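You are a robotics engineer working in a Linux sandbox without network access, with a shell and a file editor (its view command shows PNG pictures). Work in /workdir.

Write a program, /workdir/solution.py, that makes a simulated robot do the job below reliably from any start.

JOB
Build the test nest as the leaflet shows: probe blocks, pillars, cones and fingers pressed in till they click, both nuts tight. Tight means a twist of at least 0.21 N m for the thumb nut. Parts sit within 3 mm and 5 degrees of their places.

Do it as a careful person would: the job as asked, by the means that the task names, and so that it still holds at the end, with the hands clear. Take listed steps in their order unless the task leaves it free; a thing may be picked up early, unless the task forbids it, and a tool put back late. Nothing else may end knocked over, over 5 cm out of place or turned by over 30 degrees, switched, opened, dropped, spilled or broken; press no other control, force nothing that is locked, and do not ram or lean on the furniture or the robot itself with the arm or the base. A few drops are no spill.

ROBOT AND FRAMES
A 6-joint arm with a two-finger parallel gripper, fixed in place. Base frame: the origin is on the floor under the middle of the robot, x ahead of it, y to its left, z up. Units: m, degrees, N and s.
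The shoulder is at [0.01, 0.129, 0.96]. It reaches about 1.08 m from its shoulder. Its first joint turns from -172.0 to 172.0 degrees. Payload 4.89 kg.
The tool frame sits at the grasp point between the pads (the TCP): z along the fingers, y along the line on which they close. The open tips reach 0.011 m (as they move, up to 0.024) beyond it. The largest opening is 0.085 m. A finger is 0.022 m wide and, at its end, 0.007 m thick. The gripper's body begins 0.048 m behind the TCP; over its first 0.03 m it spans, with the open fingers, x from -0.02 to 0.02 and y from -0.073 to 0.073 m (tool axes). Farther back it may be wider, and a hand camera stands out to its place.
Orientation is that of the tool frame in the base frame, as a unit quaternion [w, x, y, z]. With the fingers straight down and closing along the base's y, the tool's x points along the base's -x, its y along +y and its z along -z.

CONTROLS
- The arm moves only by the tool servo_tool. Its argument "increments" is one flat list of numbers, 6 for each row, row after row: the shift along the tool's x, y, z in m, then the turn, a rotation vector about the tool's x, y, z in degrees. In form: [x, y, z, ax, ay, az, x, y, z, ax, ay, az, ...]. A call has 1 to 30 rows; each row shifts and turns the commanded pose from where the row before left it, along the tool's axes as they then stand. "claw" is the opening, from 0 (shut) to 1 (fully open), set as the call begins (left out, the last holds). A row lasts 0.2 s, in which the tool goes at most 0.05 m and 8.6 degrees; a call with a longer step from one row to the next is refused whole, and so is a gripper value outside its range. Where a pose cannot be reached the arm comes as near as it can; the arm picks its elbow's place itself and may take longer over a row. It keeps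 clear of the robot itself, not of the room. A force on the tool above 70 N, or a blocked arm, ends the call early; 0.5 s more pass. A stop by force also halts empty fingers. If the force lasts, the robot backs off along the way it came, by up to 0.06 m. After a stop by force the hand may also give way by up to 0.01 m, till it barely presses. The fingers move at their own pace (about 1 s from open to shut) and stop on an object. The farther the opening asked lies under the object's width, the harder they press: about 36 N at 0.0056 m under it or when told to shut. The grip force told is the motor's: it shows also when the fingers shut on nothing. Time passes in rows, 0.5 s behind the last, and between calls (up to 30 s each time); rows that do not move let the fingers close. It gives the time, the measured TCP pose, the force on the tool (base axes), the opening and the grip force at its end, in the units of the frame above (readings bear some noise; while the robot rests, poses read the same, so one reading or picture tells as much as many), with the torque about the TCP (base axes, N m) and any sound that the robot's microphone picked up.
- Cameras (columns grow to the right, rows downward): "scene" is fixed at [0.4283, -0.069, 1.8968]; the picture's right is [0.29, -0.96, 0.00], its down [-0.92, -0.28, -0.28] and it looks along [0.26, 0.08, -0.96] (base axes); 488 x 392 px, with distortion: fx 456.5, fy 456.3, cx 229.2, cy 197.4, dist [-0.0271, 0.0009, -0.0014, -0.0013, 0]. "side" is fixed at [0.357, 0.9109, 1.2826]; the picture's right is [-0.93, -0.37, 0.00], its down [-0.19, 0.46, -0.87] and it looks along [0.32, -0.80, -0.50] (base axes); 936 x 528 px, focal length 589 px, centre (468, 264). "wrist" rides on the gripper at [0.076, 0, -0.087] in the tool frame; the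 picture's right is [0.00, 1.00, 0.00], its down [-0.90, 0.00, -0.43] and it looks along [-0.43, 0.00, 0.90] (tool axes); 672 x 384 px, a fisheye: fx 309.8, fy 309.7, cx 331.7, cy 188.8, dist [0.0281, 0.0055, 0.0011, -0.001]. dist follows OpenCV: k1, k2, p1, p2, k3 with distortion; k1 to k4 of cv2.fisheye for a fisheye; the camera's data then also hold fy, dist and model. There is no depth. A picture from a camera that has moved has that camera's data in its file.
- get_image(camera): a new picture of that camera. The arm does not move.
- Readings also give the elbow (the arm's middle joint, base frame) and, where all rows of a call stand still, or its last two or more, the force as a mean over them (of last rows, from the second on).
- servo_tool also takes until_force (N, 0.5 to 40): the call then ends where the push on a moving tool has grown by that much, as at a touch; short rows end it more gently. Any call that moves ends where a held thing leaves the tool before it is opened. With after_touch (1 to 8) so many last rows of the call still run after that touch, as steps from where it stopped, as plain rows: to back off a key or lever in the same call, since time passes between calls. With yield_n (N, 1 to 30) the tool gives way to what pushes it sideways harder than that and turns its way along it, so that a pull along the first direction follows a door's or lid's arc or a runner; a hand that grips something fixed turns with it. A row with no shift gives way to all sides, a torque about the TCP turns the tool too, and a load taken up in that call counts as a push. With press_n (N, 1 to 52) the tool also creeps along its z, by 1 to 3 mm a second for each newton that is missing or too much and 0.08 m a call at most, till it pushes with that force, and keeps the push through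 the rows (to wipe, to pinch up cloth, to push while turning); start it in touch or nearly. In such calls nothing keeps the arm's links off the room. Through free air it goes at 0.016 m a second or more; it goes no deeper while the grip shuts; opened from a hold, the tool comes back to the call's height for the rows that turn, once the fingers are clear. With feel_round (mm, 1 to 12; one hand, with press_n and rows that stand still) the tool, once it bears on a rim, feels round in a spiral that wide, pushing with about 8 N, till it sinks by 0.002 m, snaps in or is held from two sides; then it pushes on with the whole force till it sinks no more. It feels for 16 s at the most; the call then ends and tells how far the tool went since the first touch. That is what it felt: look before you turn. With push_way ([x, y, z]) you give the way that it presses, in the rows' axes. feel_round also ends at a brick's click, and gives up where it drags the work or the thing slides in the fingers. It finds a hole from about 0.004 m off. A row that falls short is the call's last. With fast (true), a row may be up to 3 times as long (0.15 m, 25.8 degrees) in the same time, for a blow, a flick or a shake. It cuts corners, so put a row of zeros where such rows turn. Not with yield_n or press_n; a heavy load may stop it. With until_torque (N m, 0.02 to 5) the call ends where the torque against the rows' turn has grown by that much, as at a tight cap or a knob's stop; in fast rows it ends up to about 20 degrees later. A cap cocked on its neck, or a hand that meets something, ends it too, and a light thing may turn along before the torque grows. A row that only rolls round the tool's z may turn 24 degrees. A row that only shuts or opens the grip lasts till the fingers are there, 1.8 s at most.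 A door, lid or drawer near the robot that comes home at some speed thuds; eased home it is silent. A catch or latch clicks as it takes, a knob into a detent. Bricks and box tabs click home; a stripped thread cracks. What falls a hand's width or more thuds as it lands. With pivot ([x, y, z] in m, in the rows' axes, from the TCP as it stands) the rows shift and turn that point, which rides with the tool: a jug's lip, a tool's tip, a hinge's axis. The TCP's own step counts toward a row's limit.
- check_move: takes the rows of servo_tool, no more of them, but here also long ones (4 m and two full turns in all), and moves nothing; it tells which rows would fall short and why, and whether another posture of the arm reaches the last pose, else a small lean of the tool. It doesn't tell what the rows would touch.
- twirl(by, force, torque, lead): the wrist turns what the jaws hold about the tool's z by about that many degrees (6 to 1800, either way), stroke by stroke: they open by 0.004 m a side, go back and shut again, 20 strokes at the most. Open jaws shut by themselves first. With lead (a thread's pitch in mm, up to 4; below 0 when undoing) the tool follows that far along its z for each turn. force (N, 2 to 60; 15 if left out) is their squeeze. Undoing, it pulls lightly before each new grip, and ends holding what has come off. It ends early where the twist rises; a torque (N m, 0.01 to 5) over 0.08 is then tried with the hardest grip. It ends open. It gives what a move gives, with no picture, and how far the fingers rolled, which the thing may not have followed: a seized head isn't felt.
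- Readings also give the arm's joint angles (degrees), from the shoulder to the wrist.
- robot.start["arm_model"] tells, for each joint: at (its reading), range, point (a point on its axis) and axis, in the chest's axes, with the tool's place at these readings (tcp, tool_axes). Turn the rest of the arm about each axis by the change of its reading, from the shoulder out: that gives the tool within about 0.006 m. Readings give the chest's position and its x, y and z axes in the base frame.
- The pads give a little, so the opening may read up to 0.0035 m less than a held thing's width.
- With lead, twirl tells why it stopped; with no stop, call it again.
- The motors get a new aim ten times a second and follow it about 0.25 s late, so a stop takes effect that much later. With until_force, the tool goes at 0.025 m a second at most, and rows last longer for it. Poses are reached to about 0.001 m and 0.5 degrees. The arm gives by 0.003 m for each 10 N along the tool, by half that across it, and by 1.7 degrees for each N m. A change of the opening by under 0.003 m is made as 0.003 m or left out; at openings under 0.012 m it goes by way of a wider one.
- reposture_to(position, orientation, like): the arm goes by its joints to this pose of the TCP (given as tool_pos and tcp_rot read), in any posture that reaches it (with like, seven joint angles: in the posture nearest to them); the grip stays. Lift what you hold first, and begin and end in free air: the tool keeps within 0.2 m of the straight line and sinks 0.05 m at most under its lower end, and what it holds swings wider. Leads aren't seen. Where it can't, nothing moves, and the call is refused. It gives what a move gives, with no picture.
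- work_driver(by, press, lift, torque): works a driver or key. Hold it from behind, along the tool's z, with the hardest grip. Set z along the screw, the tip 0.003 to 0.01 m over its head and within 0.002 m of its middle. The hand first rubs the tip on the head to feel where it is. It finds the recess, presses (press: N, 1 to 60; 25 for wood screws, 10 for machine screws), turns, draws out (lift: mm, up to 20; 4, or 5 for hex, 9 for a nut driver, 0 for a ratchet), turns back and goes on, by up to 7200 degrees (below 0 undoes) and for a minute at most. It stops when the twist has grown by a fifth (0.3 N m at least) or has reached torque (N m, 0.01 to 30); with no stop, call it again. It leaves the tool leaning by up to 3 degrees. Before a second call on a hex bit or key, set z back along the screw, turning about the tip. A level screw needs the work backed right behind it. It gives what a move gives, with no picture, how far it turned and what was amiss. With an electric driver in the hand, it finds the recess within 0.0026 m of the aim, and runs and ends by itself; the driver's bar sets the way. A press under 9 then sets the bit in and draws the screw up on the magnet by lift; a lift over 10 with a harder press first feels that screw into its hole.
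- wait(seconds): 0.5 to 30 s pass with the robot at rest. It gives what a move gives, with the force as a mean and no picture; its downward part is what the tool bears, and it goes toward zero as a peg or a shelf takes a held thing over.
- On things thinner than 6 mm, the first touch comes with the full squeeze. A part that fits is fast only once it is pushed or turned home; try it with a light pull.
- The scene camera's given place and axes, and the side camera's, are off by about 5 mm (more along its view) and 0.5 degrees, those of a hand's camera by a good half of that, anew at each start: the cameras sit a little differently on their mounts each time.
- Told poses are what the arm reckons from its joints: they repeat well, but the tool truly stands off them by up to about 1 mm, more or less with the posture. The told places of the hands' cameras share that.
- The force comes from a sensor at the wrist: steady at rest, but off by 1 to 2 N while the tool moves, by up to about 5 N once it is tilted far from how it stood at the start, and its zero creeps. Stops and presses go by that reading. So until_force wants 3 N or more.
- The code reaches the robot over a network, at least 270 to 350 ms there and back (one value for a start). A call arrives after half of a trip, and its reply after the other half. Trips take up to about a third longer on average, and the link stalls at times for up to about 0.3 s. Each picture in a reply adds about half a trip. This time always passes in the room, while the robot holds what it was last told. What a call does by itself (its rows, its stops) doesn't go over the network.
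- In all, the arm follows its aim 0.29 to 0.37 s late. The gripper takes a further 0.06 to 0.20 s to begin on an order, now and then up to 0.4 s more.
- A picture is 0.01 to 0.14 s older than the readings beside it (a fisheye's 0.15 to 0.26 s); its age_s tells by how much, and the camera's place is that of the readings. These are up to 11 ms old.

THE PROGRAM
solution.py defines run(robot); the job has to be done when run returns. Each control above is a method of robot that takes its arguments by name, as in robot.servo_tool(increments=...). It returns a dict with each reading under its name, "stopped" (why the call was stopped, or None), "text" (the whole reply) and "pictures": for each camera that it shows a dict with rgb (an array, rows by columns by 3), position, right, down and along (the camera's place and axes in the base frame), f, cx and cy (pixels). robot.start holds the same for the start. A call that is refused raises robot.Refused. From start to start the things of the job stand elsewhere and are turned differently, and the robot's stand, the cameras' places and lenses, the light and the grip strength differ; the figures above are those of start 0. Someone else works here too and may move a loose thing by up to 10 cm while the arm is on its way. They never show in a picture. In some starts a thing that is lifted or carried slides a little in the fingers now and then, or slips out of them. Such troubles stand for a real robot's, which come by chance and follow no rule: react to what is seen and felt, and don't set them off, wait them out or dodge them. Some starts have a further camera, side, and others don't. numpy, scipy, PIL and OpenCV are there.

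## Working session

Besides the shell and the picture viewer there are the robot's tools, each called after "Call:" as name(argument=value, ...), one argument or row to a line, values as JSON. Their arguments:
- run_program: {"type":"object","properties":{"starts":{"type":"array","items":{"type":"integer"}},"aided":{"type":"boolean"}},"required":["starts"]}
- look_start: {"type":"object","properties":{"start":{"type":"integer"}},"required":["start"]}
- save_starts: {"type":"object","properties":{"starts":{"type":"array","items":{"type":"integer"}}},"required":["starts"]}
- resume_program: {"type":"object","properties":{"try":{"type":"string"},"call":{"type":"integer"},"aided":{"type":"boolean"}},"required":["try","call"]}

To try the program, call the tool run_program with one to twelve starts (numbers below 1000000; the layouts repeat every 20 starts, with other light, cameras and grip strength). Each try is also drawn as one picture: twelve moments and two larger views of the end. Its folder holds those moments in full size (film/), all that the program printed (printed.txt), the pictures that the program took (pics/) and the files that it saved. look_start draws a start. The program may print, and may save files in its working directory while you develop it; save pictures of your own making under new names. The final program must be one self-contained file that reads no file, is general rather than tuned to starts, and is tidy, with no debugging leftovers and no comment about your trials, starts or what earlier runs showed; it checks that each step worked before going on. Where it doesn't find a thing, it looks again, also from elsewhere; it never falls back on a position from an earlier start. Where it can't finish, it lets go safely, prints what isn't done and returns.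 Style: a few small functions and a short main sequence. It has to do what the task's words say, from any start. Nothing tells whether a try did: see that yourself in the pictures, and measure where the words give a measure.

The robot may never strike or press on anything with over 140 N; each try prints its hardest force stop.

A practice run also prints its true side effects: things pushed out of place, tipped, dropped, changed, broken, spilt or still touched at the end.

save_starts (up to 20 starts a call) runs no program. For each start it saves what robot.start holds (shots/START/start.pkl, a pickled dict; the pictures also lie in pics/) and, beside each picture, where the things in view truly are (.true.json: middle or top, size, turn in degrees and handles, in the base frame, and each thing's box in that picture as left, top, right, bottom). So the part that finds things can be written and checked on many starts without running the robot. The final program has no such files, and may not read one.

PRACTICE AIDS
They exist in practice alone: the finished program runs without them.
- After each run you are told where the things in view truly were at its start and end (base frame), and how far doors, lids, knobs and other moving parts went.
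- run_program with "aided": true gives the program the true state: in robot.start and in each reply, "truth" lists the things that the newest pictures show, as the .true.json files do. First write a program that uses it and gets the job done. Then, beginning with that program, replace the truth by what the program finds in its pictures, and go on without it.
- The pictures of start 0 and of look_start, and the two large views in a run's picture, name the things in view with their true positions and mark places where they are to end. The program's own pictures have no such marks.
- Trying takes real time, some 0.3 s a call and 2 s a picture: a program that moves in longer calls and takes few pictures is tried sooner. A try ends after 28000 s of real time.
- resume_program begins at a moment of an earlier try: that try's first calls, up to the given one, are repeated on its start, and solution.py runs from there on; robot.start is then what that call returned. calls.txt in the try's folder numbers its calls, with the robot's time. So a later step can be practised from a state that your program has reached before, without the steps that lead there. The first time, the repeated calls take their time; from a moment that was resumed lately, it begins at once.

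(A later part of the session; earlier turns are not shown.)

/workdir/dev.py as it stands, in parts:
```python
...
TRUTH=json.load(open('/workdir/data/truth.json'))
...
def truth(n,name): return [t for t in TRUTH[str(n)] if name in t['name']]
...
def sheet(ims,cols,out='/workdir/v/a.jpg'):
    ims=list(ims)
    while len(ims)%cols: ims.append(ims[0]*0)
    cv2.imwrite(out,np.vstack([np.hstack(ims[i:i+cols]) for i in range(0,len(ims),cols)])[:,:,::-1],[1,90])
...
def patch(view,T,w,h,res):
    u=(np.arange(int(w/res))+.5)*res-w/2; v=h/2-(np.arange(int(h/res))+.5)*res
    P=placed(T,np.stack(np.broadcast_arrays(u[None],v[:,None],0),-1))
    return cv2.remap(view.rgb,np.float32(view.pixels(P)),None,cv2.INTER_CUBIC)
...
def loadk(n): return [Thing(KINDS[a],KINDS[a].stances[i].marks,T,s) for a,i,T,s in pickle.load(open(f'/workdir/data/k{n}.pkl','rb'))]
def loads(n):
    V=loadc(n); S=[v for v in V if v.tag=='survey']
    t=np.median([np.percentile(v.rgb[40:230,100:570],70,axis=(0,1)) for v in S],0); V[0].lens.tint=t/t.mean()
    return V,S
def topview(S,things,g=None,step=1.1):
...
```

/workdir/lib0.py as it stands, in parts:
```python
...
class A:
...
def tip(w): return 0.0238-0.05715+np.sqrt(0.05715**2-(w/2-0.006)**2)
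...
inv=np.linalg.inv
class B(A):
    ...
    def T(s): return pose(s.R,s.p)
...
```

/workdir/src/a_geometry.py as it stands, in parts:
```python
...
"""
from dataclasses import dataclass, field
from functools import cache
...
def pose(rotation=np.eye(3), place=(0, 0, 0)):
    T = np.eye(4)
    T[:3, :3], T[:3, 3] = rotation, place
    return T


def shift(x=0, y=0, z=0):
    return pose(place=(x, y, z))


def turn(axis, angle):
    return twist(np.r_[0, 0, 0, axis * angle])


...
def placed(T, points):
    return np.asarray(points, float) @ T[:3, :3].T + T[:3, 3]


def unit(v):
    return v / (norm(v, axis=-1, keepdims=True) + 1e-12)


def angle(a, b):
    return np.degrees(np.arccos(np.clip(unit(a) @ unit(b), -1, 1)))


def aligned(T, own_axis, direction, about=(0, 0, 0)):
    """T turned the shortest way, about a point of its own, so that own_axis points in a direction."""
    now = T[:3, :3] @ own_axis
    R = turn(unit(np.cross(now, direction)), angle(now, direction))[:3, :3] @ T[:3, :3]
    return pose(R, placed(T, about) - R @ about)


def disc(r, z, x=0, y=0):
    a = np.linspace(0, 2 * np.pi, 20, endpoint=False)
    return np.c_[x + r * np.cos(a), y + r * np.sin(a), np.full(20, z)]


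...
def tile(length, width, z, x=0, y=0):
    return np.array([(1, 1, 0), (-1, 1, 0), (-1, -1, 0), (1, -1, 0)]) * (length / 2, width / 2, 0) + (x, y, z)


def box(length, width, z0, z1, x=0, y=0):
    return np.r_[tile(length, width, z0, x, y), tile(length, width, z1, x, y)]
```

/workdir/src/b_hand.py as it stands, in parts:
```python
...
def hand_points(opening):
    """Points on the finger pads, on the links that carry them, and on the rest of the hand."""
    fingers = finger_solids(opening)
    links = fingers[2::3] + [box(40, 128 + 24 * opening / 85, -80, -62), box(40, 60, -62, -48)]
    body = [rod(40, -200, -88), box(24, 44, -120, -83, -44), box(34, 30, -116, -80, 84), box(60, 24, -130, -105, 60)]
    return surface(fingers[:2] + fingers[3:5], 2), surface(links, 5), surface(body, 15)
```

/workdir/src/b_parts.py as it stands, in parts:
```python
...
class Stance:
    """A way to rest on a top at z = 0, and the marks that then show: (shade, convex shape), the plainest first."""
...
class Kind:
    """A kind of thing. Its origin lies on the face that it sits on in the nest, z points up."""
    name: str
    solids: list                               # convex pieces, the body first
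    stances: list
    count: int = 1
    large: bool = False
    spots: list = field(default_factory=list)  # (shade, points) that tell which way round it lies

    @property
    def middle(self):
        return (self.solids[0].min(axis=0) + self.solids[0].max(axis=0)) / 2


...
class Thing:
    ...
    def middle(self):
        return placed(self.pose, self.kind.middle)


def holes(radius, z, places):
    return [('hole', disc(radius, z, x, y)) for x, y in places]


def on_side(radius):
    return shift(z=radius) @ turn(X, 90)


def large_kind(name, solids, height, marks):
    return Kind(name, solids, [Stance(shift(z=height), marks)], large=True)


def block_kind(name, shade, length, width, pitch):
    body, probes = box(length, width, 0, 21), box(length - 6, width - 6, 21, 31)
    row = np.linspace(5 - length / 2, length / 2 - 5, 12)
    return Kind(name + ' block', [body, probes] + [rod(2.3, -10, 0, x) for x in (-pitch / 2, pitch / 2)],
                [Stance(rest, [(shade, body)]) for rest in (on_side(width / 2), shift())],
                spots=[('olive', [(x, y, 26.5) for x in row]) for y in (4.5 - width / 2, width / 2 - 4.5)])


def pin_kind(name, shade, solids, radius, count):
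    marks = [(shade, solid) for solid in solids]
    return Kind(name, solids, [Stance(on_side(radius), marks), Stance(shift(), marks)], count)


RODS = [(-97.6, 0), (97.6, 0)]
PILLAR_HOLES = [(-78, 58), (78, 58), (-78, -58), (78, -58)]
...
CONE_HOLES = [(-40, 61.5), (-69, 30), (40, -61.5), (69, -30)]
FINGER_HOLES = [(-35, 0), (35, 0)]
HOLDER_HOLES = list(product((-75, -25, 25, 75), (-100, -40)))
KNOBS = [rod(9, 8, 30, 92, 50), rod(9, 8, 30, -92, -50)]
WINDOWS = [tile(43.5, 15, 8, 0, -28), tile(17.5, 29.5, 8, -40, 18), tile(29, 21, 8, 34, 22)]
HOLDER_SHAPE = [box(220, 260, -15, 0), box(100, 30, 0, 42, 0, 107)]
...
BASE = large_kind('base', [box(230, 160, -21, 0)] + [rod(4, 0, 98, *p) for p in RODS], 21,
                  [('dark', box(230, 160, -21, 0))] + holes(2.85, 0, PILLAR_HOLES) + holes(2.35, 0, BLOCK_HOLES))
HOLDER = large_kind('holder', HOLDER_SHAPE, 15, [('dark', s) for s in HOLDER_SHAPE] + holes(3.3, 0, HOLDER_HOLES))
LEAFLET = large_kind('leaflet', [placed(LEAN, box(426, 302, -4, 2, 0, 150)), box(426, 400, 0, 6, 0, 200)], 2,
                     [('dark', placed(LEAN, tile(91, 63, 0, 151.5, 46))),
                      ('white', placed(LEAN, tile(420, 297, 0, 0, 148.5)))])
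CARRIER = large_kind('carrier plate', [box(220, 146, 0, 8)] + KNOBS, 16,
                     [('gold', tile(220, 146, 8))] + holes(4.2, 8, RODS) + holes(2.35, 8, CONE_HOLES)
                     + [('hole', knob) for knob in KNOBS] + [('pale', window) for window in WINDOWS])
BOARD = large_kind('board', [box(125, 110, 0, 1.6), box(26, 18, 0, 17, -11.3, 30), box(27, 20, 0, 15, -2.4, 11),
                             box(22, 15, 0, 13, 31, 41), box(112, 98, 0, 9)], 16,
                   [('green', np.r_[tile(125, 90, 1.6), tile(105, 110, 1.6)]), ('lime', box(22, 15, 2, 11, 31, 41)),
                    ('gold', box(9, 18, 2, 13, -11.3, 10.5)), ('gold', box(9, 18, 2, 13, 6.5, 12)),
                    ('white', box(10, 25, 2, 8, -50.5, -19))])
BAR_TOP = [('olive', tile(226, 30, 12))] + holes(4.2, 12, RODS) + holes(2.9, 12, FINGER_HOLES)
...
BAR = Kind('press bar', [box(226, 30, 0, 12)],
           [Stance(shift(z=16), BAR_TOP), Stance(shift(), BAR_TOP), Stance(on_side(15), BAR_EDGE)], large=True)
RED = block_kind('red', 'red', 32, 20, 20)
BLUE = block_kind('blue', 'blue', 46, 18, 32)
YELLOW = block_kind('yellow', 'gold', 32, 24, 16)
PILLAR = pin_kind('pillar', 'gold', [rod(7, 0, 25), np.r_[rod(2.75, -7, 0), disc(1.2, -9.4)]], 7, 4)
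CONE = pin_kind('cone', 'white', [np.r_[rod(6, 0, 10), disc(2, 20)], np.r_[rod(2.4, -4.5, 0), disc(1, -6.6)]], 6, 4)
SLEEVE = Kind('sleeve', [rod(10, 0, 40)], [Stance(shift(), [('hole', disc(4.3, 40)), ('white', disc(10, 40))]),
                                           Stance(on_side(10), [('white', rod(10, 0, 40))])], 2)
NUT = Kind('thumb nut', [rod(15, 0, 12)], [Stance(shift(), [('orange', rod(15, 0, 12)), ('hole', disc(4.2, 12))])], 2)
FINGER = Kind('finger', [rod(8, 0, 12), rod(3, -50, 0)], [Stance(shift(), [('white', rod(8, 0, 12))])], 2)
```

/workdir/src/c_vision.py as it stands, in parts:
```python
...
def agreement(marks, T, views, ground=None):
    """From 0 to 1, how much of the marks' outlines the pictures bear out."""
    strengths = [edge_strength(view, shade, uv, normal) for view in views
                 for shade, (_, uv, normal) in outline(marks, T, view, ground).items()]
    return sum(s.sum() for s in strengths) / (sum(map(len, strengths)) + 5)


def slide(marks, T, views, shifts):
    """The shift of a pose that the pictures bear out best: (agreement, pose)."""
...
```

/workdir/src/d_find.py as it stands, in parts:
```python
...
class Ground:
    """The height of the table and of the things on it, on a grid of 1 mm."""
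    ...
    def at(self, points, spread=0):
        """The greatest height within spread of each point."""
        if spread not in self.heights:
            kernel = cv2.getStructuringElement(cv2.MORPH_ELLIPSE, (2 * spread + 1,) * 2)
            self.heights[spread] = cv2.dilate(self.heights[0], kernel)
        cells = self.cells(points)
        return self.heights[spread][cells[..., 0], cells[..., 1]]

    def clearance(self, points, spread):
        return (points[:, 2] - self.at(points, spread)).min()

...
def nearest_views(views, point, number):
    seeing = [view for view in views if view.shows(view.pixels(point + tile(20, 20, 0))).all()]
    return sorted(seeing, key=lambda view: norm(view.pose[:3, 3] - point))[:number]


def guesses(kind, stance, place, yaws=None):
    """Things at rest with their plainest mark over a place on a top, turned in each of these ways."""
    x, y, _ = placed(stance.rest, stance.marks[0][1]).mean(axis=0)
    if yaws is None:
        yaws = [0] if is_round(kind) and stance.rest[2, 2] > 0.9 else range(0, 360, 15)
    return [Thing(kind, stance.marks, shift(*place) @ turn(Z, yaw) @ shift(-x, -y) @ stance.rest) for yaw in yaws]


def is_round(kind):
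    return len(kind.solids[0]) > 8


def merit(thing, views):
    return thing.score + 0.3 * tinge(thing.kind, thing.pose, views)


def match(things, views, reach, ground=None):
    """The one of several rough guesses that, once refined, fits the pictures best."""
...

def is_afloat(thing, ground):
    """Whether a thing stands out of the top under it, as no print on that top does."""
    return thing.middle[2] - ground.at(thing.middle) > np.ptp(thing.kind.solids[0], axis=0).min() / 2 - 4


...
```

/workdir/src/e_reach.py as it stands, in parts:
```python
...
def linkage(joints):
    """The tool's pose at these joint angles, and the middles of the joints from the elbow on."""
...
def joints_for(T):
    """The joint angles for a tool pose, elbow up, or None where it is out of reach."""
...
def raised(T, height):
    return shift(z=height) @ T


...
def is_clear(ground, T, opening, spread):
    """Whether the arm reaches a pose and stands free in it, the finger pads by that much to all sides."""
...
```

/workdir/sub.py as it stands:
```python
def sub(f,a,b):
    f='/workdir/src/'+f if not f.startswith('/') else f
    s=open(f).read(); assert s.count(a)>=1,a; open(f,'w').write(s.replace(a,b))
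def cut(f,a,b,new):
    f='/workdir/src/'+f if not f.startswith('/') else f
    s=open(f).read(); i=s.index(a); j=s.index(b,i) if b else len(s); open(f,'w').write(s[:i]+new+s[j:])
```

```bash
cd /workdir; cat > src/f_grasp.py <<'EOF'


# ------------------------------------------------------------------ choosing a grasp

DOWN = turn(Y, 180)


@dataclass
class Grasp:
    hold: np.ndarray   # the tool's pose in the thing's frame
    width: float
    worth: float
    spread: int = 5    # the room that the pads have around them

    @property
    def opening(self):
        return self.width + (7 if self.spread > 1 else 4.5)


def pinches(thing):
    """Where two fingers can close on a thing, in its frame: (direction, width, points of contact midway)."""
    kind, up = thing.kind, thing.pose[2, :3]
    low, high = kind.solids[0].min(axis=0), kind.solids[0].max(axis=0)
    if is_round(kind):
        length = kind.solids[0][20, 2]
        line = np.arange(0.5, length)[:, None] * Z
        ways = [turn(Z, yaw)[:3, 0] for yaw in range(0, 180, 15)] if abs(up[2]) > 0.9 else [unit(np.cross(Z, up))]
        return [(way, high[0] - low[0], line) for way in ways]
    grid = [np.arange(a + 1.5, b, 3) for a, b in zip(low, high)]
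    return [(way, high[k] - low[k], np.array(list(product(*grid[:k], [kind.middle[k]], *grid[k + 1:]))))
            for k, way in enumerate((X, Y, Z)) if abs(up[k]) < 0.5 and high[k] - low[k] < 60
            and (k < 2 or kind is BAR)]


def grasps(thing, goal_up, overhang=0):
    """Ways to hold a thing with the pads clear of what it rests on, now and when goal_up points up."""
    kind, up = thing.kind, thing.pose[2, :3]
    if kind.holds:
        for (x, y, z), yaw, width in kind.holds:
            for tilt, flip in product((0, 8, -8, 15, -15), (0, 180)):
                rest = shift(x, y, z) @ turn(Z, yaw + flip) @ DOWN @ turn(Y, tilt)
                yield Grasp(rest @ shift(z=-tip(width) - 11 * np.sin(np.radians(abs(tilt)))), width, 1 - abs(tilt) / 30)
        return
    floors = [(up, (kind.solids[0] @ up).min() + 0.5), (goal_up, (kind.solids[0] @ goal_up).min() + 1 - overhang)]
    for across, width, contact in pinches(thing):
        down = unit((up @ across) * across - up)
        above = pose(np.c_[np.cross(across, down), across, down], contact.mean(axis=0))
        for tilt in (0, 10, -10, 20, -20, 30, -30, 40, -40, 50, -50):
            frame = above @ turn(Y, tilt)
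            slant = angle(-frame[:3, 2], goal_up)
            if slant > (0.1 + angle(up, goal_up) if kind is NUT and goal_up is Z else 72):
                continue
            x, _, z = placed(inv(frame), contact).T
            for offset in (0, 2, -2, 4, -4, 6, -6, 9, -9) if tilt or slant > 20 else (0,):
                corners = placed(frame, tile(22, width + 13, 0, offset))
                deepest = min([z.min() + 22] + [((corners @ n).min() - level) / -(frame[:3, 2] @ n) for n, level in floors])
                for depth in deepest - np.array([0, 2.5, 5, 8]):
                    firmness = min(np.clip(np.minimum(11 - abs(x - offset), depth - z) / 3, 0, 1).sum() / 12, 1)
                    worth = firmness - (tilt ** 2 + slant ** 2) / 30000 - abs(offset) / 200 - (deepest - depth) / 100
                    for flip in (0, 180) if firmness > 0.3 else ():
                        yield Grasp(frame @ shift(offset, 0, depth - tip(width)) @ turn(Z, flip), width, worth)


def backed_off(T, distance):
    """A tool pose drawn back upward, square to the line on which the fingers close."""
    return shift(*unit(Z - T[2, 1] * T[:3, 1]) * distance) @ T


def is_workable(ground, T, grasp, spread, rise):
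    return (is_clear(ground, T, grasp.opening, spread) and is_clear(ground, T, grasp.width, 1)
            and all(is_clear(ground, backed_off(T, d), grasp.opening, spread) for d in (10, rise)))


def choose_grasp(thing, goals, ground, candidates, rise):
    """The best grasp that can take a thing and bring it to one of these poses: (grasp, goal), or None."""
    candidates = [replace(grasp, spread=spread, worth=grasp.worth - cost)
                  for grasp in candidates for spread, cost in ((5, 0), (3, 0.1), (1, 0.3))]
    for grasp in sorted(candidates, key=lambda grasp: -grasp.worth):
        taking = thing.pose @ grasp.hold
        if not is_workable(ground, taking, grasp, grasp.spread, 45):
            continue
        for spread in (6, 3, 1):
            open_to = [goal for goal in goals if is_workable(ground, goal @ grasp.hold, grasp, spread, rise)]
            if open_to:
                return grasp, min(open_to, key=lambda goal: strain(goal @ grasp.hold, taking))
    return None


def strain(T, other):
    """How far the joints at a pose are from an easy posture, and from those at another pose."""
    joints = joints_for(T)
    return norm((joints - (0, 0, 80, 0, 90, 0)) * (0, 0, 1, 0, 1, 0.3)) + 0.3 * norm(joints - joints_for(other))
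EOF
python - <<'EOF'
exec(open('/workdir/sub.py').read())
sub('a_geometry.py','import dataclass, field','import dataclass, field, replace')
sub('b_parts.py',"""which way round it lies
""","""which way round it lies
    holds: list = field(default_factory=list)  # for plates: (place of the finger tips, turn of the hand, width)
""")
sub('b_parts.py',"""def large_kind(name, solids, height, marks):
    return Kind(name, solids, [Stance(shift(z=height), marks)], large=True)""","""def large_kind(name, solids, height, marks, holds=()):
    return Kind(name, solids, [Stance(shift(z=height), marks)], large=True, holds=holds)""")
sub('b_parts.py',"""[('pale', window) for window in WINDOWS])""","""[('pale', window) for window in WINDOWS],
                     [((0, -54.25, 1.5), 0, 37)])""")
sub('b_parts.py',"""box(10, 25, 2, 8, -50.5, -19))])""","""box(10, 25, 2, 8, -50.5, -19))], [((-2.4, 7, 4.6), 90, 26.5)])""")
EOF
cat > t8.py <<'EOF'
exec(open('dev.py').read())
SEATS=[(RED,[shift(-40,18)@turn(Z,90)]),(YELLOW,[shift(34,22)]),(BLUE,[shift(0,-28)]),(PILLAR,[shift(*p) for p in PILLAR_HOLES]),(CARRIER,[shift(z=25)]),(CONE,[shift(*p,33) for p in CONE_HOLES]),(BOARD,[shift(z=33)]),(SLEEVE,[shift(*p,33) for p in RODS]),(BAR,[shift(z=73)]),(NUT,[shift(*p,85) for p in RODS]),(FINGER,[shift(*p,85) for p in FINGER_HOLES])]
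for n in map(int,sys.argv[1:]):
    K=loadk(n); base=[t for t in K if t.kind is BASE][0]; print(n,end=': '); t0=time.time()
    for t in K:
        if not t.kind.large:
            st=[s for s in t.kind.stances if s.marks is t.marks]
            st=min(st,key=lambda s:abs(abs(s.rest[2,2])-abs(t.pose[2,2])))
            if is_round(t.kind) and abs(t.pose[2,2])<.2: t.pose=aligned(t.pose,Z,t.pose[:3,2]*(1,1,0),t.kind.middle)
            if is_round(t.kind) and t.pose[2,2]>.9: t.pose=aligned(t.pose,Z,Z,t.kind.middle)
            low=placed(t.pose,t.kind.solids[0])[:,2].min()
            if low<743: t.pose=raised(t.pose,740-low)
    for kind,seats in SEATS:
        for seat in seats:
            goals=[base.pose@seat@turn(Z,a) for a in (range(0,360,15) if is_round(kind) else (0,) if kind.holds else (0,180))]
            best=None
            for t in [t for t in K if t.kind is kind and not t.seated]:
                g=Ground([o for o in K if o is not t])
                if kind is CONE: r=choose_grasp(t,[raised(G,3) for G in goals],g,list(grasps(t,Z,3)),30)
                else: r=choose_grasp(t,goals,g,list(grasps(t,Z)),85 if kind in(CARRIER,SLEEVE) else 35)
                if r: break
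            if r:
                gr,G=r; T=t.pose@gr.hold
                if gr.worth<.55: print('%s %.2f s%d t%.0f'%(kind.name[:3],gr.worth,gr.spread,angle(T[:3,2],-Z)),end=' | ')
            else:
                up=t.pose[2,:3]; r=choose_grasp(t,[t.pose],g,list(grasps(t,up)),35)
                print('%s NONE(%s r%.0f tilt%.0f)'%(kind.name[:3],'relay%.2f'%r[0].worth if r else 'STUCK',np.hypot(t.pose[0,3]-60,t.pose[1,3]),angle(Z,up)),end=' | ')
            t.pose=goals[0]; t.seated=True
    print('%.0fs'%(time.time()-t0),flush=True)
EOF
export OMP_NUM_THREADS=1 OPENBLAS_NUM_THREADS=1; (python t8.py 0 1 2 3 4 5 6 7 8 9 > o1.txt 2>&1 &  python t8.py 10 11 12 13 14 15 16 17 18 19 > o2.txt 2>&1; wait); cat o1.txt o2.txt
```

```text
0: red NONE(relay0.61 r566 tilt90) | yel NONE(relay1.00 r844 tilt87) | blu 0.46 s5 t50 | pil NONE(STUCK r604 tilt90) | pil NONE(STUCK r818 tilt90) | pil NONE(STUCK r799 tilt90) | car NONE(relay1.00 r652 tilt5) | con NONE(relay0.81 r939 tilt90) | con NONE(relay0.83 r513 tilt90) | con NONE(relay0.83 r736 tilt90) | con NONE(relay0.83 r780 tilt90) | thu 0.49 s1 t0 | thu NONE(relay0.69 r950 tilt0) | 6s
1: red NONE(relay1.00 r770 tilt89) | blu NONE(relay0.96 r515 tilt90) | pil 0.55 s3 t20 | pil NONE(STUCK r555 tilt90) | pil NONE(relay1.00 r871 tilt90) | car NONE(relay1.00 r522 tilt0) | con NONE(relay0.83 r702 tilt90) | con NONE(STUCK r784 tilt90) | con NONE(relay0.83 r812 tilt90) | con NONE(relay0.81 r932 tilt90) | 7s
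2: red NONE(relay1.00 r764 tilt85) | pil NONE(STUCK r588 tilt90) | pil NONE(relay1.00 r826 tilt90) | pil NONE(relay0.81 r876 tilt90) | car NONE(relay1.00 r659 tilt0) | con NONE(relay0.64 r830 tilt90) | con NONE(relay0.83 r590 tilt90) | con NONE(relay0.83 r617 tilt90) | con NONE(STUCK r671 tilt90) | thu NONE(relay0.69 r933 tilt0) | 7s
3: red NONE(relay0.97 r820 tilt92) | yel NONE(relay0.97 r973 tilt85) | pil NONE(STUCK r898 tilt90) | pil NONE(STUCK r679 tilt90) | pil NONE(relay1.00 r859 tilt90) | car NONE(relay1.00 r586 tilt0) | con NONE(relay0.71 r622 tilt90) | con NONE(relay0.83 r495 tilt90) | con NONE(relay0.83 r882 tilt90) | con NONE(relay0.83 r831 tilt90) | 5s
4: red NONE(relay0.89 r541 tilt96) | yel NONE(relay1.00 r697 tilt85) | pil NONE(STUCK r421 tilt90) | pil NONE(STUCK r504 tilt90) | pil NONE(relay1.00 r760 tilt90) | car NONE(STUCK r602 tilt0) | con NONE(relay0.83 r546 tilt90) | con NONE(STUCK r680 tilt90) | con NONE(STUCK r697 tilt90) | con NONE(relay0.83 r762 tilt90) | 5s
5: yel NONE(relay1.00 r883 tilt87) | pil 0.12 s1 t50 | pil NONE(STUCK r510 tilt90) | pil NONE(relay1.00 r834 tilt90) | car NONE(relay1.00 r590 tilt0) | con NONE(relay0.83 r580 tilt90) | con NONE(relay0.83 r800 tilt90) | con NONE(relay0.53 r756 tilt90) | con NONE(relay0.83 r869 tilt90) | 7s
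6: red NONE(relay1.00 r813 tilt90) | yel NONE(relay1.00 r838 tilt92) | pil NONE(relay0.95 r583 tilt90) | pil NONE(STUCK r777 tilt90) | car NONE(relay1.00 r526 tilt0) | con NONE(relay0.83 r444 tilt90) | con NONE(relay0.83 r494 tilt90) | con NONE(relay0.83 r750 tilt90) | con NONE(relay0.83 r861 tilt90) | 6s
7: red NONE(relay0.97 r755 tilt108) | yel NONE(relay0.95 r623 tilt101) | pil NONE(relay0.98 r389 tilt90) | pil NONE(relay1.00 r478 tilt90) | pil NONE(relay1.00 r780 tilt90) | car NONE(STUCK r570 tilt0) | con NONE(relay0.83 r622 tilt90) | con NONE(relay0.83 r727 tilt90) | con NONE(relay0.83 r806 tilt90) | con NONE(relay-0.02 r548 tilt90) | 5s
8: red NONE(relay0.91 r570 tilt96) | yel NONE(relay1.00 r813 tilt82) | pil NONE(relay0.96 r474 tilt90) | pil NONE(relay1.00 r702 tilt90) | pil NONE(relay1.00 r811 tilt90) | car NONE(relay1.00 r460 tilt0) | con NONE(relay0.83 r708 tilt90) | con NONE(relay0.83 r677 tilt90) | con NONE(STUCK r540 tilt90) | con NONE(STUCK r656 tilt90) | 8s
9: red NONE(relay1.00 r844 tilt94) | pil 0.35 s1 t20 | pil NONE(relay0.95 r685 tilt90) | car NONE(relay1.00 r661 tilt0) | con NONE(STUCK r512 tilt90) | con NONE(relay0.12 r657 tilt90) | con NONE(relay0.81 r922 tilt90) | con NONE(relay0.83 r757 tilt90) | thu NONE(relay0.69 r919 tilt0) | 6s
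10: red NONE(relay0.95 r507 tilt97) | yel NONE(relay0.75 r784 tilt90) | pil NONE(relay0.00 r792 tilt90) | pil NONE(relay0.86 r463 tilt90) | car NONE(relay1.00 r470 tilt0) | con NONE(STUCK r530 tilt90) | con NONE(STUCK r773 tilt90) | con NONE(relay0.83 r718 tilt90) | con NONE(relay0.83 r450 tilt90) | 6s
11: red NONE(relay0.89 r752 tilt87) | pil NONE(relay1.00 r863 tilt90) | pil NONE(STUCK r853 tilt90) | pil NONE(relay0.00 r561 tilt90) | car NONE(relay1.00 r666 tilt0) | con NONE(relay0.81 r922 tilt90) | con NONE(relay0.83 r592 tilt90) | con NONE(relay0.81 r871 tilt90) | con NONE(STUCK r571 tilt90) | pre NONE(relay0.96 r919 tilt65) | thu NONE(relay0.54 r1004 tilt0) | 6s
12: red NONE(relay1.00 r835 tilt93) | yel NONE(relay0.99 r702 tilt92) | pil NONE(STUCK r873 tilt90) | pil NONE(relay0.95 r717 tilt90) | car NONE(relay1.00 r565 tilt1) | con NONE(relay0.83 r486 tilt90) | con NONE(relay0.83 r485 tilt90) | con NONE(relay0.83 r566 tilt90) | con NONE(relay0.83 r896 tilt90) | 5s
13: red NONE(relay1.00 r767 tilt106) | yel 0.48 s1 t40 | pil 0.18 s5 t30 | pil NONE(STUCK r680 tilt90) | pil NONE(STUCK r666 tilt90) | car NONE(STUCK r642 tilt0) | con NONE(relay0.22 r1008 tilt90) | con NONE(relay0.83 r596 tilt90) | con NONE(relay0.83 r892 tilt90) | con NONE(relay0.51 r799 tilt90) | pre NONE(relay0.97 r885 tilt61) | 5s
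14: red NONE(relay1.00 r527 tilt102) | blu 0.22 s5 t50 | pil 0.09 s1 t30 | pil 0.28 s3 t40 | car NONE(relay1.00 r611 tilt0) | con NONE(relay0.83 r864 tilt90) | con NONE(relay0.79 r615 tilt90) | con NONE(relay0.72 r600 tilt90) | con NONE(relay0.83 r647 tilt90) | 6s
15: red NONE(relay1.00 r519 tilt83) | yel NONE(relay0.96 r821 tilt87) | blu NONE(relay1.00 r770 tilt93) | pil NONE(relay1.00 r569 tilt90) | pil NONE(STUCK r702 tilt90) | pil NONE(relay1.00 r818 tilt90) | car NONE(STUCK r557 tilt7) | con NONE(STUCK r702 tilt90) | con NONE(relay0.83 r597 tilt90) | con NONE(relay0.83 r641 tilt90) | con NONE(relay0.83 r754 tilt90) | 6s
16: red NONE(relay1.00 r791 tilt86) | pil NONE(STUCK r875 tilt90) | car NONE(relay1.00 r478 tilt0) | con NONE(relay0.83 r540 tilt90) | con NONE(relay0.83 r539 tilt90) | con NONE(relay0.83 r894 tilt90) | con NONE(relay0.81 r711 tilt90) | 6s
17: red NONE(relay1.00 r889 tilt99) | yel NONE(relay1.00 r848 tilt84) | blu NONE(relay1.00 r777 tilt88) | pil NONE(STUCK r689 tilt90) | pil NONE(relay0.85 r702 tilt90) | pil NONE(STUCK r618 tilt90) | car NONE(relay1.00 r645 tilt0) | con NONE(relay0.63 r974 tilt90) | con NONE(relay0.68 r638 tilt90) | con NONE(relay0.83 r530 tilt90) | con NONE(relay0.83 r816 tilt90) | thu NONE(relay0.62 r985 tilt0) | 6s
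18: red NONE(relay1.00 r782 tilt91) | pil 0.23 s5 t30 | car NONE(relay1.00 r478 tilt0) | con NONE(relay0.83 r447 tilt90) | con NONE(relay0.83 r438 tilt90) | con NONE(relay0.83 r805 tilt90) | con NONE(relay0.83 r801 tilt90) | pre NONE(relay1.00 r357 tilt89) | 5s
19: red NONE(relay0.96 r438 tilt97) | yel 0.53 s1 t50 | pil 0.52 s1 t20 | pil NONE(STUCK r718 tilt90) | car NONE(relay1.00 r523 tilt1) | con NONE(relay0.24 r900 tilt90) | con NONE(relay0.83 r389 tilt90) | con NONE(relay0.83 r375 tilt90) | con NONE(relay0.83 r704 tilt90) | pre NONE(relay0.94 r836 tilt117) | 6s
```

```bash
cd /workdir; cat > t9.py <<'EOF'
exec(open('dev.py').read())
def why(ground,T,opening,spread):
    j=joints_for(T)
    if j is None: return 'reach'
    pads,links,body=hand_points(round(opening))
    return np.round([ground.clearance(placed(T,pads),spread),ground.clearance(placed(T,links),spread+3),ground.clearance(placed(T,body),15),ground.clearance((linkage(j)[1][:,None]+disc(45,-55)).reshape(-1,3),15)],1)
n=16
K=loadk(n); base=[t for t in K if t.kind is BASE][0]
t=[t for t in K if t.kind is RED][0]; g=Ground([o for o in K if o is not t])
print(t.pose)
C=sorted(grasps(t,Z),key=lambda g:-g.worth); seen=set()
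for c in C:
    T=t.pose@c.hold; key=(round(angle(T[:3,2],-Z)),round(T[2,0],1))
    if key in seen: continue
    seen.add(key)
    print(key,'%.2f'%c.worth,'slant %.0f'%angle(c.hold[:3,2],-Z),why(g,T,c.opening,3),[why(g,base.pose@shift(-40,18)@turn(Z,90+a)@c.hold,c.opening,3) for a in (0,180)])
EOF
python t9.py
```

```text
[[  0.16  -0.08   0.98 592.09]
 [  0.98  -0.06  -0.17 585.33]
 [  0.08   0.99   0.07 747.63]
 [  0.     0.     0.     1.  ]]
(40, np.float64(0.6)) 0.88 slant 46 [ -1.3  18.7  50.5 129.1] [array([  1.5, -66.5,  -3.6,  78. ]), array([  1.5,  25. , -89.9,  40.4])]
(40, np.float64(-0.6)) 0.88 slant 46 [ -1.3  18.7  19.9 129.1] [array([  1.5, -66.5,  -6. ,  78. ]), array([  1.5,  25. , -42.7,  40.4])]
(50, np.float64(0.8)) 0.87 slant 36 reach [array([  2.4, -54. ,  -4.7, 131.9]), array([  2.4,  31.5, -65.6, 164.1])]
(50, np.float64(-0.8)) 0.87 slant 36 reach [array([  2.4, -54. ,  -7.4, 131.9]), array([  2.4,  31.5,  -6.8, 164.1])]
(30, np.float64(0.5)) 0.87 slant 56 [  1.5  27.9  70.1 141.3] [array([  1.4, -75.9,  -9.8,  46.9]), array([   1.4,   18.6, -113.8,   92.4])]
(30, np.float64(-0.5)) 0.87 slant 56 [  1.5  27.9  45.7 141.3] [array([  1.4, -75.9,   1.1,  46.9]), array([  1.4,  18.6, -74.8,  92.4])]
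(20, np.float64(0.3)) 0.84 slant 66 [  5.1  36.6  88.6 147.4] [array([  1.3, -86.3, -33.1,   7.5]), array([   1.3,   11.7, -137.1,   54.7])]
(20, np.float64(-0.3)) 0.84 slant 66 [  5.1  36.5  71.  147.4] [array([  1.3, -86.3,   4. ,   7.5]), array([  1.3,  11.7, -94.8,  54.7])]
```

```bash
cd /workdir; cat > t10.py <<'EOF'
exec(open('dev.py').read())
ims=[]
for n in (1,3,16):
    V,S=loads(n); K=loadk(n); H=[t for t in K if t.kind is HOLDER][0]
    near=nearest_views(V,placed(H.pose,(0,0,0)),6)
    T=fit(H.marks[2:],H.pose,near,(2,2,1,0,0,1),3)
    out=[]
    for p in [(-75,10),(-75,30),(-21,20),(11,20),(57,20),(73,20)]:
        m=holes(3.3,0,[p]); near2=nearest_views(V,placed(T,(*p,0)),3)
        s,U=slide(m,T,near2,np.array(list(product(np.arange(-7,7.1),np.arange(-7,7.1),[0]))))
        U=fit(m,U,near2,(2,2,0,0,0,0),2); out.append(placed(inv(T)@U,(*p,0))[:2])
    print(n,T[:3,3],np.round(out,1).tolist())
    ims.append(np.clip(grid(patch(nearest_views(V,placed(T,(0,40,0)),1)[0],T,240,280,.5),.5,25)*2.,0,255).astype(np.uint8))
sheet(ims,3)
EOF
python t10.py
```

```text
1 [604.3  408.68 754.86] [[-74.9, 19.4], [-74.8, 39.2], [-21.0, 29.1], [10.7, 29.0], [61.4, 28.8], [77.4, 28.5]]
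3 [704.74 358.98 754.77] [[-75.6, 20.0], [-75.6, 20.1], [-21.7, 30.1], [10.4, 29.9], [63.1, 27.2], [79.2, 27.2]]
16 [604.86 411.53 754.98] [[-74.0, 17.0], [-74.6, 20.1], [-20.7, 29.8], [11.2, 29.8], [62.1, 29.4], [78.1, 29.5]]
```

View /workdir/v/a.jpg

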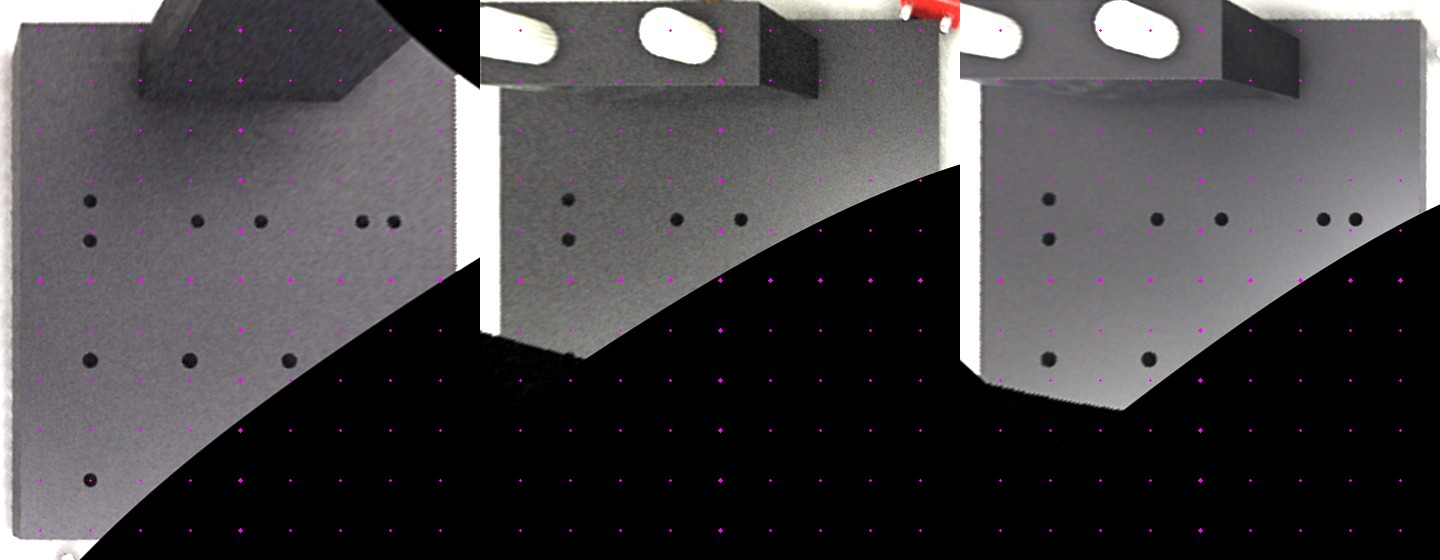

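```bash
cd /workdir; python - <<'EOF'
exec(open('/workdir/sub.py').read())
cut('f_grasp.py','@dataclass\nclass Grasp','def backed_off','''@dataclass
class Grasp:
    hold: np.ndarray   # the tool's pose in the thing's frame
    width: float
    worth: float
    short: float = 0   # how far over its place the thing has to be let go
    spread: int = 5    # the room that the pads have around them

    @property
    def opening(self):
        return self.width + (7 if self.spread > 1 else 4.5)


def pinches(thing):
    """Where two fingers can close on a thing, in its frame: (direction, width, points of contact midway)."""
    kind, up = thing.kind, thing.pose[2, :3]
    low, high = kind.solids[0].min(axis=0), kind.solids[0].max(axis=0)
    if is_round(kind):
        line = np.arange(0.5, kind.solids[0][20, 2])[:, None] * Z
        ways = [turn(Z, yaw)[:3, 0] for yaw in range(0, 180, 15)] if is_upright(thing) else [unit(np.cross(Z, up))]
        found = [(way, high[0] - low[0], line) for way in ways]
    else:
        grid = [np.arange(a + 1.5, b, 3) for a, b in zip(low, high)]
        found = [(way, high[k] - low[k], np.array(list(product(*grid[:k], [kind.middle[k]], *grid[k + 1:]))))
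                 for k, way in enumerate((X, Y, Z)[:2 + (kind is BAR)])]
    if kind.pegs:
        ends = np.repeat([(x, 0, (kind.top - kind.peg_length) / 2) for x in kind.pegs], 8, axis=0)
        found.append((Z, kind.top + kind.peg_length, ends))
    return [(way, width, contact) for way, width, contact in found if abs(way @ up) < 0.5 and width < 60]


def plate_grasps(kind):
    (x, y, z), yaw, width, short = kind.hold
    for tilt, flip in product((0, 8, -8, 15, -15), (0, 180)):
        frame = shift(x, y, z) @ turn(Z, yaw + flip) @ DOWN @ turn(Y, tilt)
        yield Grasp(frame @ shift(z=-tip(width) - 11 * np.sin(np.radians(abs(tilt)))), width, 1 - abs(tilt) / 30, short)


def grasps(thing, goal_up, margin, steepest):
    """Ways to hold a thing that is to be set down with its direction goal_up pointing up.

    The pads stay clear of what it rests on now, and by margin of what it will rest on.
    The hand then leans by no more than steepest.
    """
    up, body = thing.pose[2, :3], thing.kind.solids[0]
    floors = [(up, (body @ up).min() + 0.5), (goal_up, (body @ goal_up).min() + margin)]
    for (across, width, contact), tilt in product(pinches(thing), (0, 10, -10, 20, -20, 30, -30, 40, -40, 50, -50)):
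        down = unit((up @ across) * across - up)
        frame = pose(np.c_[np.cross(across, down), across, down], contact.mean(axis=0)) @ turn(Y, tilt)
        slant = angle(-frame[:3, 2], goal_up)
        x, _, z = placed(inv(frame), contact).T
        for offset in () if slant > steepest else range(-8, 9, 2) if steepest > 30 else (0,):
            corners = placed(frame, tile(22, width + 13, 0, offset))
            depths = [((corners @ n).min() - level) / -(frame[:3, 2] @ n) for n, level in floors]
            deepest = min(*depths, z.min() + 20)
            for depth in deepest - np.array([0, 2.5, 5, 8]):
                firmness = min(np.clip(np.minimum(11 - abs(x - offset), depth - z) / 3, 0, 1).sum() / 12, 1)
                short = max(0.5 - margin - (depths[1] - depth) * np.cos(np.radians(slant)), 0)
                worth = firmness - (tilt ** 2 + slant ** 2) / 30000 - (abs(offset) / 2 + deepest - depth + 3 * short) / 100
                for flip in (0, 180) if firmness > 0.3 else ():
                    yield Grasp(frame @ shift(offset, 0, depth - tip(width)) @ turn(Z, flip), width, worth, short)


''')
cut('f_grasp.py','def choose_grasp','def strain','''def choose_grasp(thing, goals, ground, candidates, rise):
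    """The best grasp that can take a thing and bring it to one of these poses: (grasp, goal), or None."""
    candidates = [replace(grasp, spread=spread, worth=grasp.worth - cost)
                  for grasp in candidates for spread, cost in ((5, 0), (3, 0.1), (1, 0.3))]
    for grasp in sorted(candidates, key=lambda grasp: -grasp.worth) if goals else ():
        taking = thing.pose @ grasp.hold
        if not is_workable(ground, taking, grasp, grasp.spread, 50):
            continue
        for spread in (8, 2):
            open_to = [goal for goal in goals
                       if is_workable(ground, raised(goal @ grasp.hold, grasp.short), grasp, spread, rise)]
            if open_to:
                return grasp, min(open_to, key=lambda goal: strain(goal @ grasp.hold, taking))
    return None


''')
sub('b_parts.py',"""    holds: list = field(default_factory=list)  # for plates: (place of the finger tips, turn of the hand, width)
""","""    hold: tuple = ()                           # a plate's: place of the finger tips, turn of the hand, width, drop
    pegs: tuple = ()                           # where along x it has pegs

    @property
    def top(self):
        return np.concatenate(self.solids)[:, 2].max()

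    @property
    def peg_length(self):
        return -np.concatenate(self.solids)[:, 2].min()
""")
sub('b_parts.py','marks, holds=()):','marks, hold=()):')
sub('b_parts.py','holds=holds','hold=hold')
sub('b_parts.py','[((0, -54.25, 1.5), 0, 37)]','((0, -54.25, 1.5), 0, 37, 4.5)')
sub('b_parts.py','[((-2.4, 7, 4.6), 90, 26.5)]','((-2.4, 7, 4.6), 90, 26.5, 0)')
sub('b_parts.py',"""    row = np""","""    pegs = (-pitch / 2, pitch / 2)
    row = np""")
sub('b_parts.py',"for x in (-pitch / 2, pitch / 2)],","for x in pegs],")
sub('b_parts.py',"for rest in (on_side(width / 2), shift())],","for rest in (on_side(width / 2), shift())], pegs=pegs,")
sub('b_parts.py',"Stance(shift(), marks)], count)","Stance(shift(), marks)], count, pegs=(0,))")
sub('b_parts.py',"HOLDER_HOLES = list(product((-75, -25, 25, 75), (-100, -40)))","""PILLAR_RACK, CONE_RACK = ([(x, y) for x in (-75, -25, 25, 75)] for y in (-40, -100))
BLOCK_RACK = [(-75, 20), (-75, 40), (-21, 30), (11, 30), (62, 30), (78, 30)]""")
sub('b_parts.py',"[('dark', s) for s in HOLDER_SHAPE] + holes(3.3, 0, HOLDER_HOLES))","[('dark', solid) for solid in HOLDER_SHAPE]\n                    + holes(3.8, 0, PILLAR_RACK) + holes(3.3, 0, CONE_RACK + BLOCK_RACK))")
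sub('d_find.py',"def merit(","""def is_upright(thing):
    return thing.pose[2, 2] > 0.9


def merit(""")
sub('d_find.py',"def is_afloat(","""def settled(thing, views, ground):
    \"\"\"The thing laid flat on the top under it, if the pictures allow that.\"\"\"
    kind, up = thing.kind, thing.pose[2, :3]
    flat = np.eye(3)[abs(up).argmax()] * np.sign(up[abs(up).argmax()])
    if is_round(kind) and not flat[2]:
        flat = unit(up * (1, 1, 0))
    T = aligned(thing.pose, flat, Z, kind.middle)
    gap = placed(T, kind.solids[0])[:, 2].min() - ground.at(thing.middle)
    rests = abs(gap) < 3
    T = fit(thing.marks, raised(T, -gap * rests), views, (2, 2, 0.6 if rests else 2, 0, 0, 5), 3, ground, pose(place=thing.middle))
    score = agreement(thing.marks, T, views, ground)
    allowed = 0 if kind.large else 0.08 if rests or flat[2] else 0.02
    return replace(thing, pose=T, score=score) if score > thing.score - allowed and angle(up, flat) < 12 else thing


def identify(thing, views, ground, reach):
    \"\"\"The thing that close pictures show about where one was seen before, whichever way it lies.\"\"\"
    kind = thing.kind
    if kind.large:
        rough = [replace(thing)]
    else:
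        rough = [guess for stance in kind.stances for guess in guesses(kind, stance, thing.middle * (1, 1, 0) + Z * ground.at(thing.middle))]
        rough.append(replace(thing))
    return settled(match(rough, views, reach, ground), views, ground)


def is_afloat(""")
EOF
cat > t11.py <<'EOF'
exec(open('dev.py').read())
NM={BASE:'base',CARRIER:'carrier',BOARD:'board',BAR:'bar',RED:'red',BLUE:'blue',YELLOW:'yellow',PILLAR:'pillar',CONE:'cone',SLEEVE:'sleeve'}
for n in map(int,sys.argv[1:]):
    V,S=loads(n); K=loadk(n); out=[]; print(n,end=': '); t0=time.time()
    for t in K:
        if t.kind in (BASE,HOLDER,LEAFLET):
            if t.kind is not LEAFLET:
                t.marks=t.kind.stances[0].marks
                t.pose=fit(t.marks,t.pose,nearest_views(V,t.middle,6),(2,2,.5,0,0,1),3)
            out.append(t); continue
        g=Ground([o for o in K if o is not t and o.kind.large and o.kind is not LEAFLET])
        near=nearest_views(V,t.middle,4)
        u=identify(t,near,g,6); out.append(u); s=''
        if t.kind in NM and truth(n,NM[t.kind]):
            k=t.kind; tr=min(truth(n,NM[k]),key=lambda t:norm(u.middle[:2]-1000*np.array(t['centre'][:2]))); A=np.concatenate(k.solids); d=placed(u.pose,(A.min(0)+A.max(0))/2)-1000*np.array(tr['centre'])
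            tl=angle(u.pose[:3,2],Z)-tr['tilt']
            if norm(d)>2.5: s+=' d%.0f'%norm(d)
            if abs(tl)>3 and norm(d)<20: s+=' t%.0f/%d'%(tl,tr['tilt'])
        if s or u.score<.55: print('%s %.0f%s'%(t.kind.name[:3],100*u.score,s),end=' | ')
    print('%.0fs'%(time.time()-t0),flush=True)
    pickle.dump([(t.kind.name,[i for i,s in enumerate(t.kind.stances) if s.marks is t.marks][0],t.pose,t.score) for t in out],open(f'data/k{n+100}.pkl','wb'))
EOF
export OMP_NUM_THREADS=1 OPENBLAS_NUM_THREADS=1; (python t11.py 0 1 2 3 4 5 6 7 8 9 > o1.txt 2>&1 &  python t11.py 10 11 12 13 14 15 16 17 18 19 > o2.txt 2>&1; wait); cat o1.txt o2.txt
```

```text
0: blu 85 d3 | pil 84 d3 | sle 73 d3 | con 75 d3 | con 57 d278 | 5s
1: pil 87 d3 | pil 88 d3 | con 71 d141 | con 55 d173 | 5s
2: blu 84 d4 | sle 49 | con 61 d35 | 5s
3: red 74 d4 t-18/108 | con 61 d137 | con 45 | 6s
4: red 82 t-3/112 | blu 74 d4 | con 55 d93 | con 58 d77 | con 64 d250 | 5s
5: con 79 d356 | 5s
6: con 68 d459 | con 49 d573 | 5s
7: yel 85 d3 t-4/105 | pil 85 d3 | pil 86 d3 | sle 53 d57 | con 67 d244 | con 65 d415 | 5s
8: pil 82 d4 | con 67 d250 | 5s
9: yel 81 d3 t4/90 | con 82 d95 | con 63 d210 | 5s
10: red 85 t-4/109 | con 72 d271 | con 37 d456 | 5s
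11: pre 67 d782 | pil 85 d4 | con 64 d257 | 5s
12: con 60 d103 | con 63 d393 | 5s
13: car 74 d3 | boa 79 d3 | pre 68 d807 | red 65 d3 | blu 88 d3 | pil 87 d3 | pil 87 d3 | sle 94 d3 | con 72 d129 | con 62 d548 | con 50 d500 | 5s
14: pre 85 d3 | pil 87 d5 | pil 86 d3 | con 65 d219 | 5s
15: blu 78 d3 | pil 80 d3 | con 56 d543 | con 86 d74 | 5s
16: red 72 d3 | pil 88 d4 | con 81 d175 | 5s
17: pil 87 d3 t7/90 | pil 46 d168 | con 70 d271 | 5s
18: con 71 d107 | 5s
19: pre 64 d812 | red 84 d3 t-11/110 | con 42 d87 | con 50 d175 | con 56 d323 | 5s
```

```bash
cd /workdir; export OMP_NUM_THREADS=1; python - <<'EOF'
exec(open('dev.py').read())
ims=[]
for n in (11,13,19,17):
    im=topview(loads(n)[1],loadk(n+100),step=1.3)
    for t in TRUTH[str(n)]:
        c=1000*np.array(t['centre']); cv2.drawMarker(im,(int((760-c[1])/1.3),int((1120-c[0])/1.3)),(0,255,255),0,7,1)
    ims.append(im[60:600])
    print(n,truth(n,'bar'))
sheet(ims[:3],1); sheet(ims[3:],1,'v/b.jpg')
EOF
```

```text
11 [{'name': 'press bar', 'centre': [0.674, -0.076, 0.762], 'size': [0.226, 0.03, 0.012], 'yaw': 92.0, 'tilt': 0, 'foot_top_z': [0.756, 0.768]}]
13 [{'name': 'press bar', 'centre': [0.535, -0.098, 0.761], 'size': [0.226, 0.03, 0.012], 'yaw': -99.0, 'tilt': 28, 'foot_top_z': [0.74, 0.781]}]
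19 [{'name': 'press bar', 'centre': [0.407, -0.105, 0.746], 'size': [0.226, 0.03, 0.012], 'yaw': -90.0, 'tilt': 0, 'foot_top_z': [0.74, 0.752]}]
17 [{'name': 'press bar', 'centre': [0.646, 0.006, 0.762], 'size': [0.226, 0.03, 0.012], 'yaw': -83.0, 'tilt': 0, 'foot_top_z': [0.756, 0.768]}]
```

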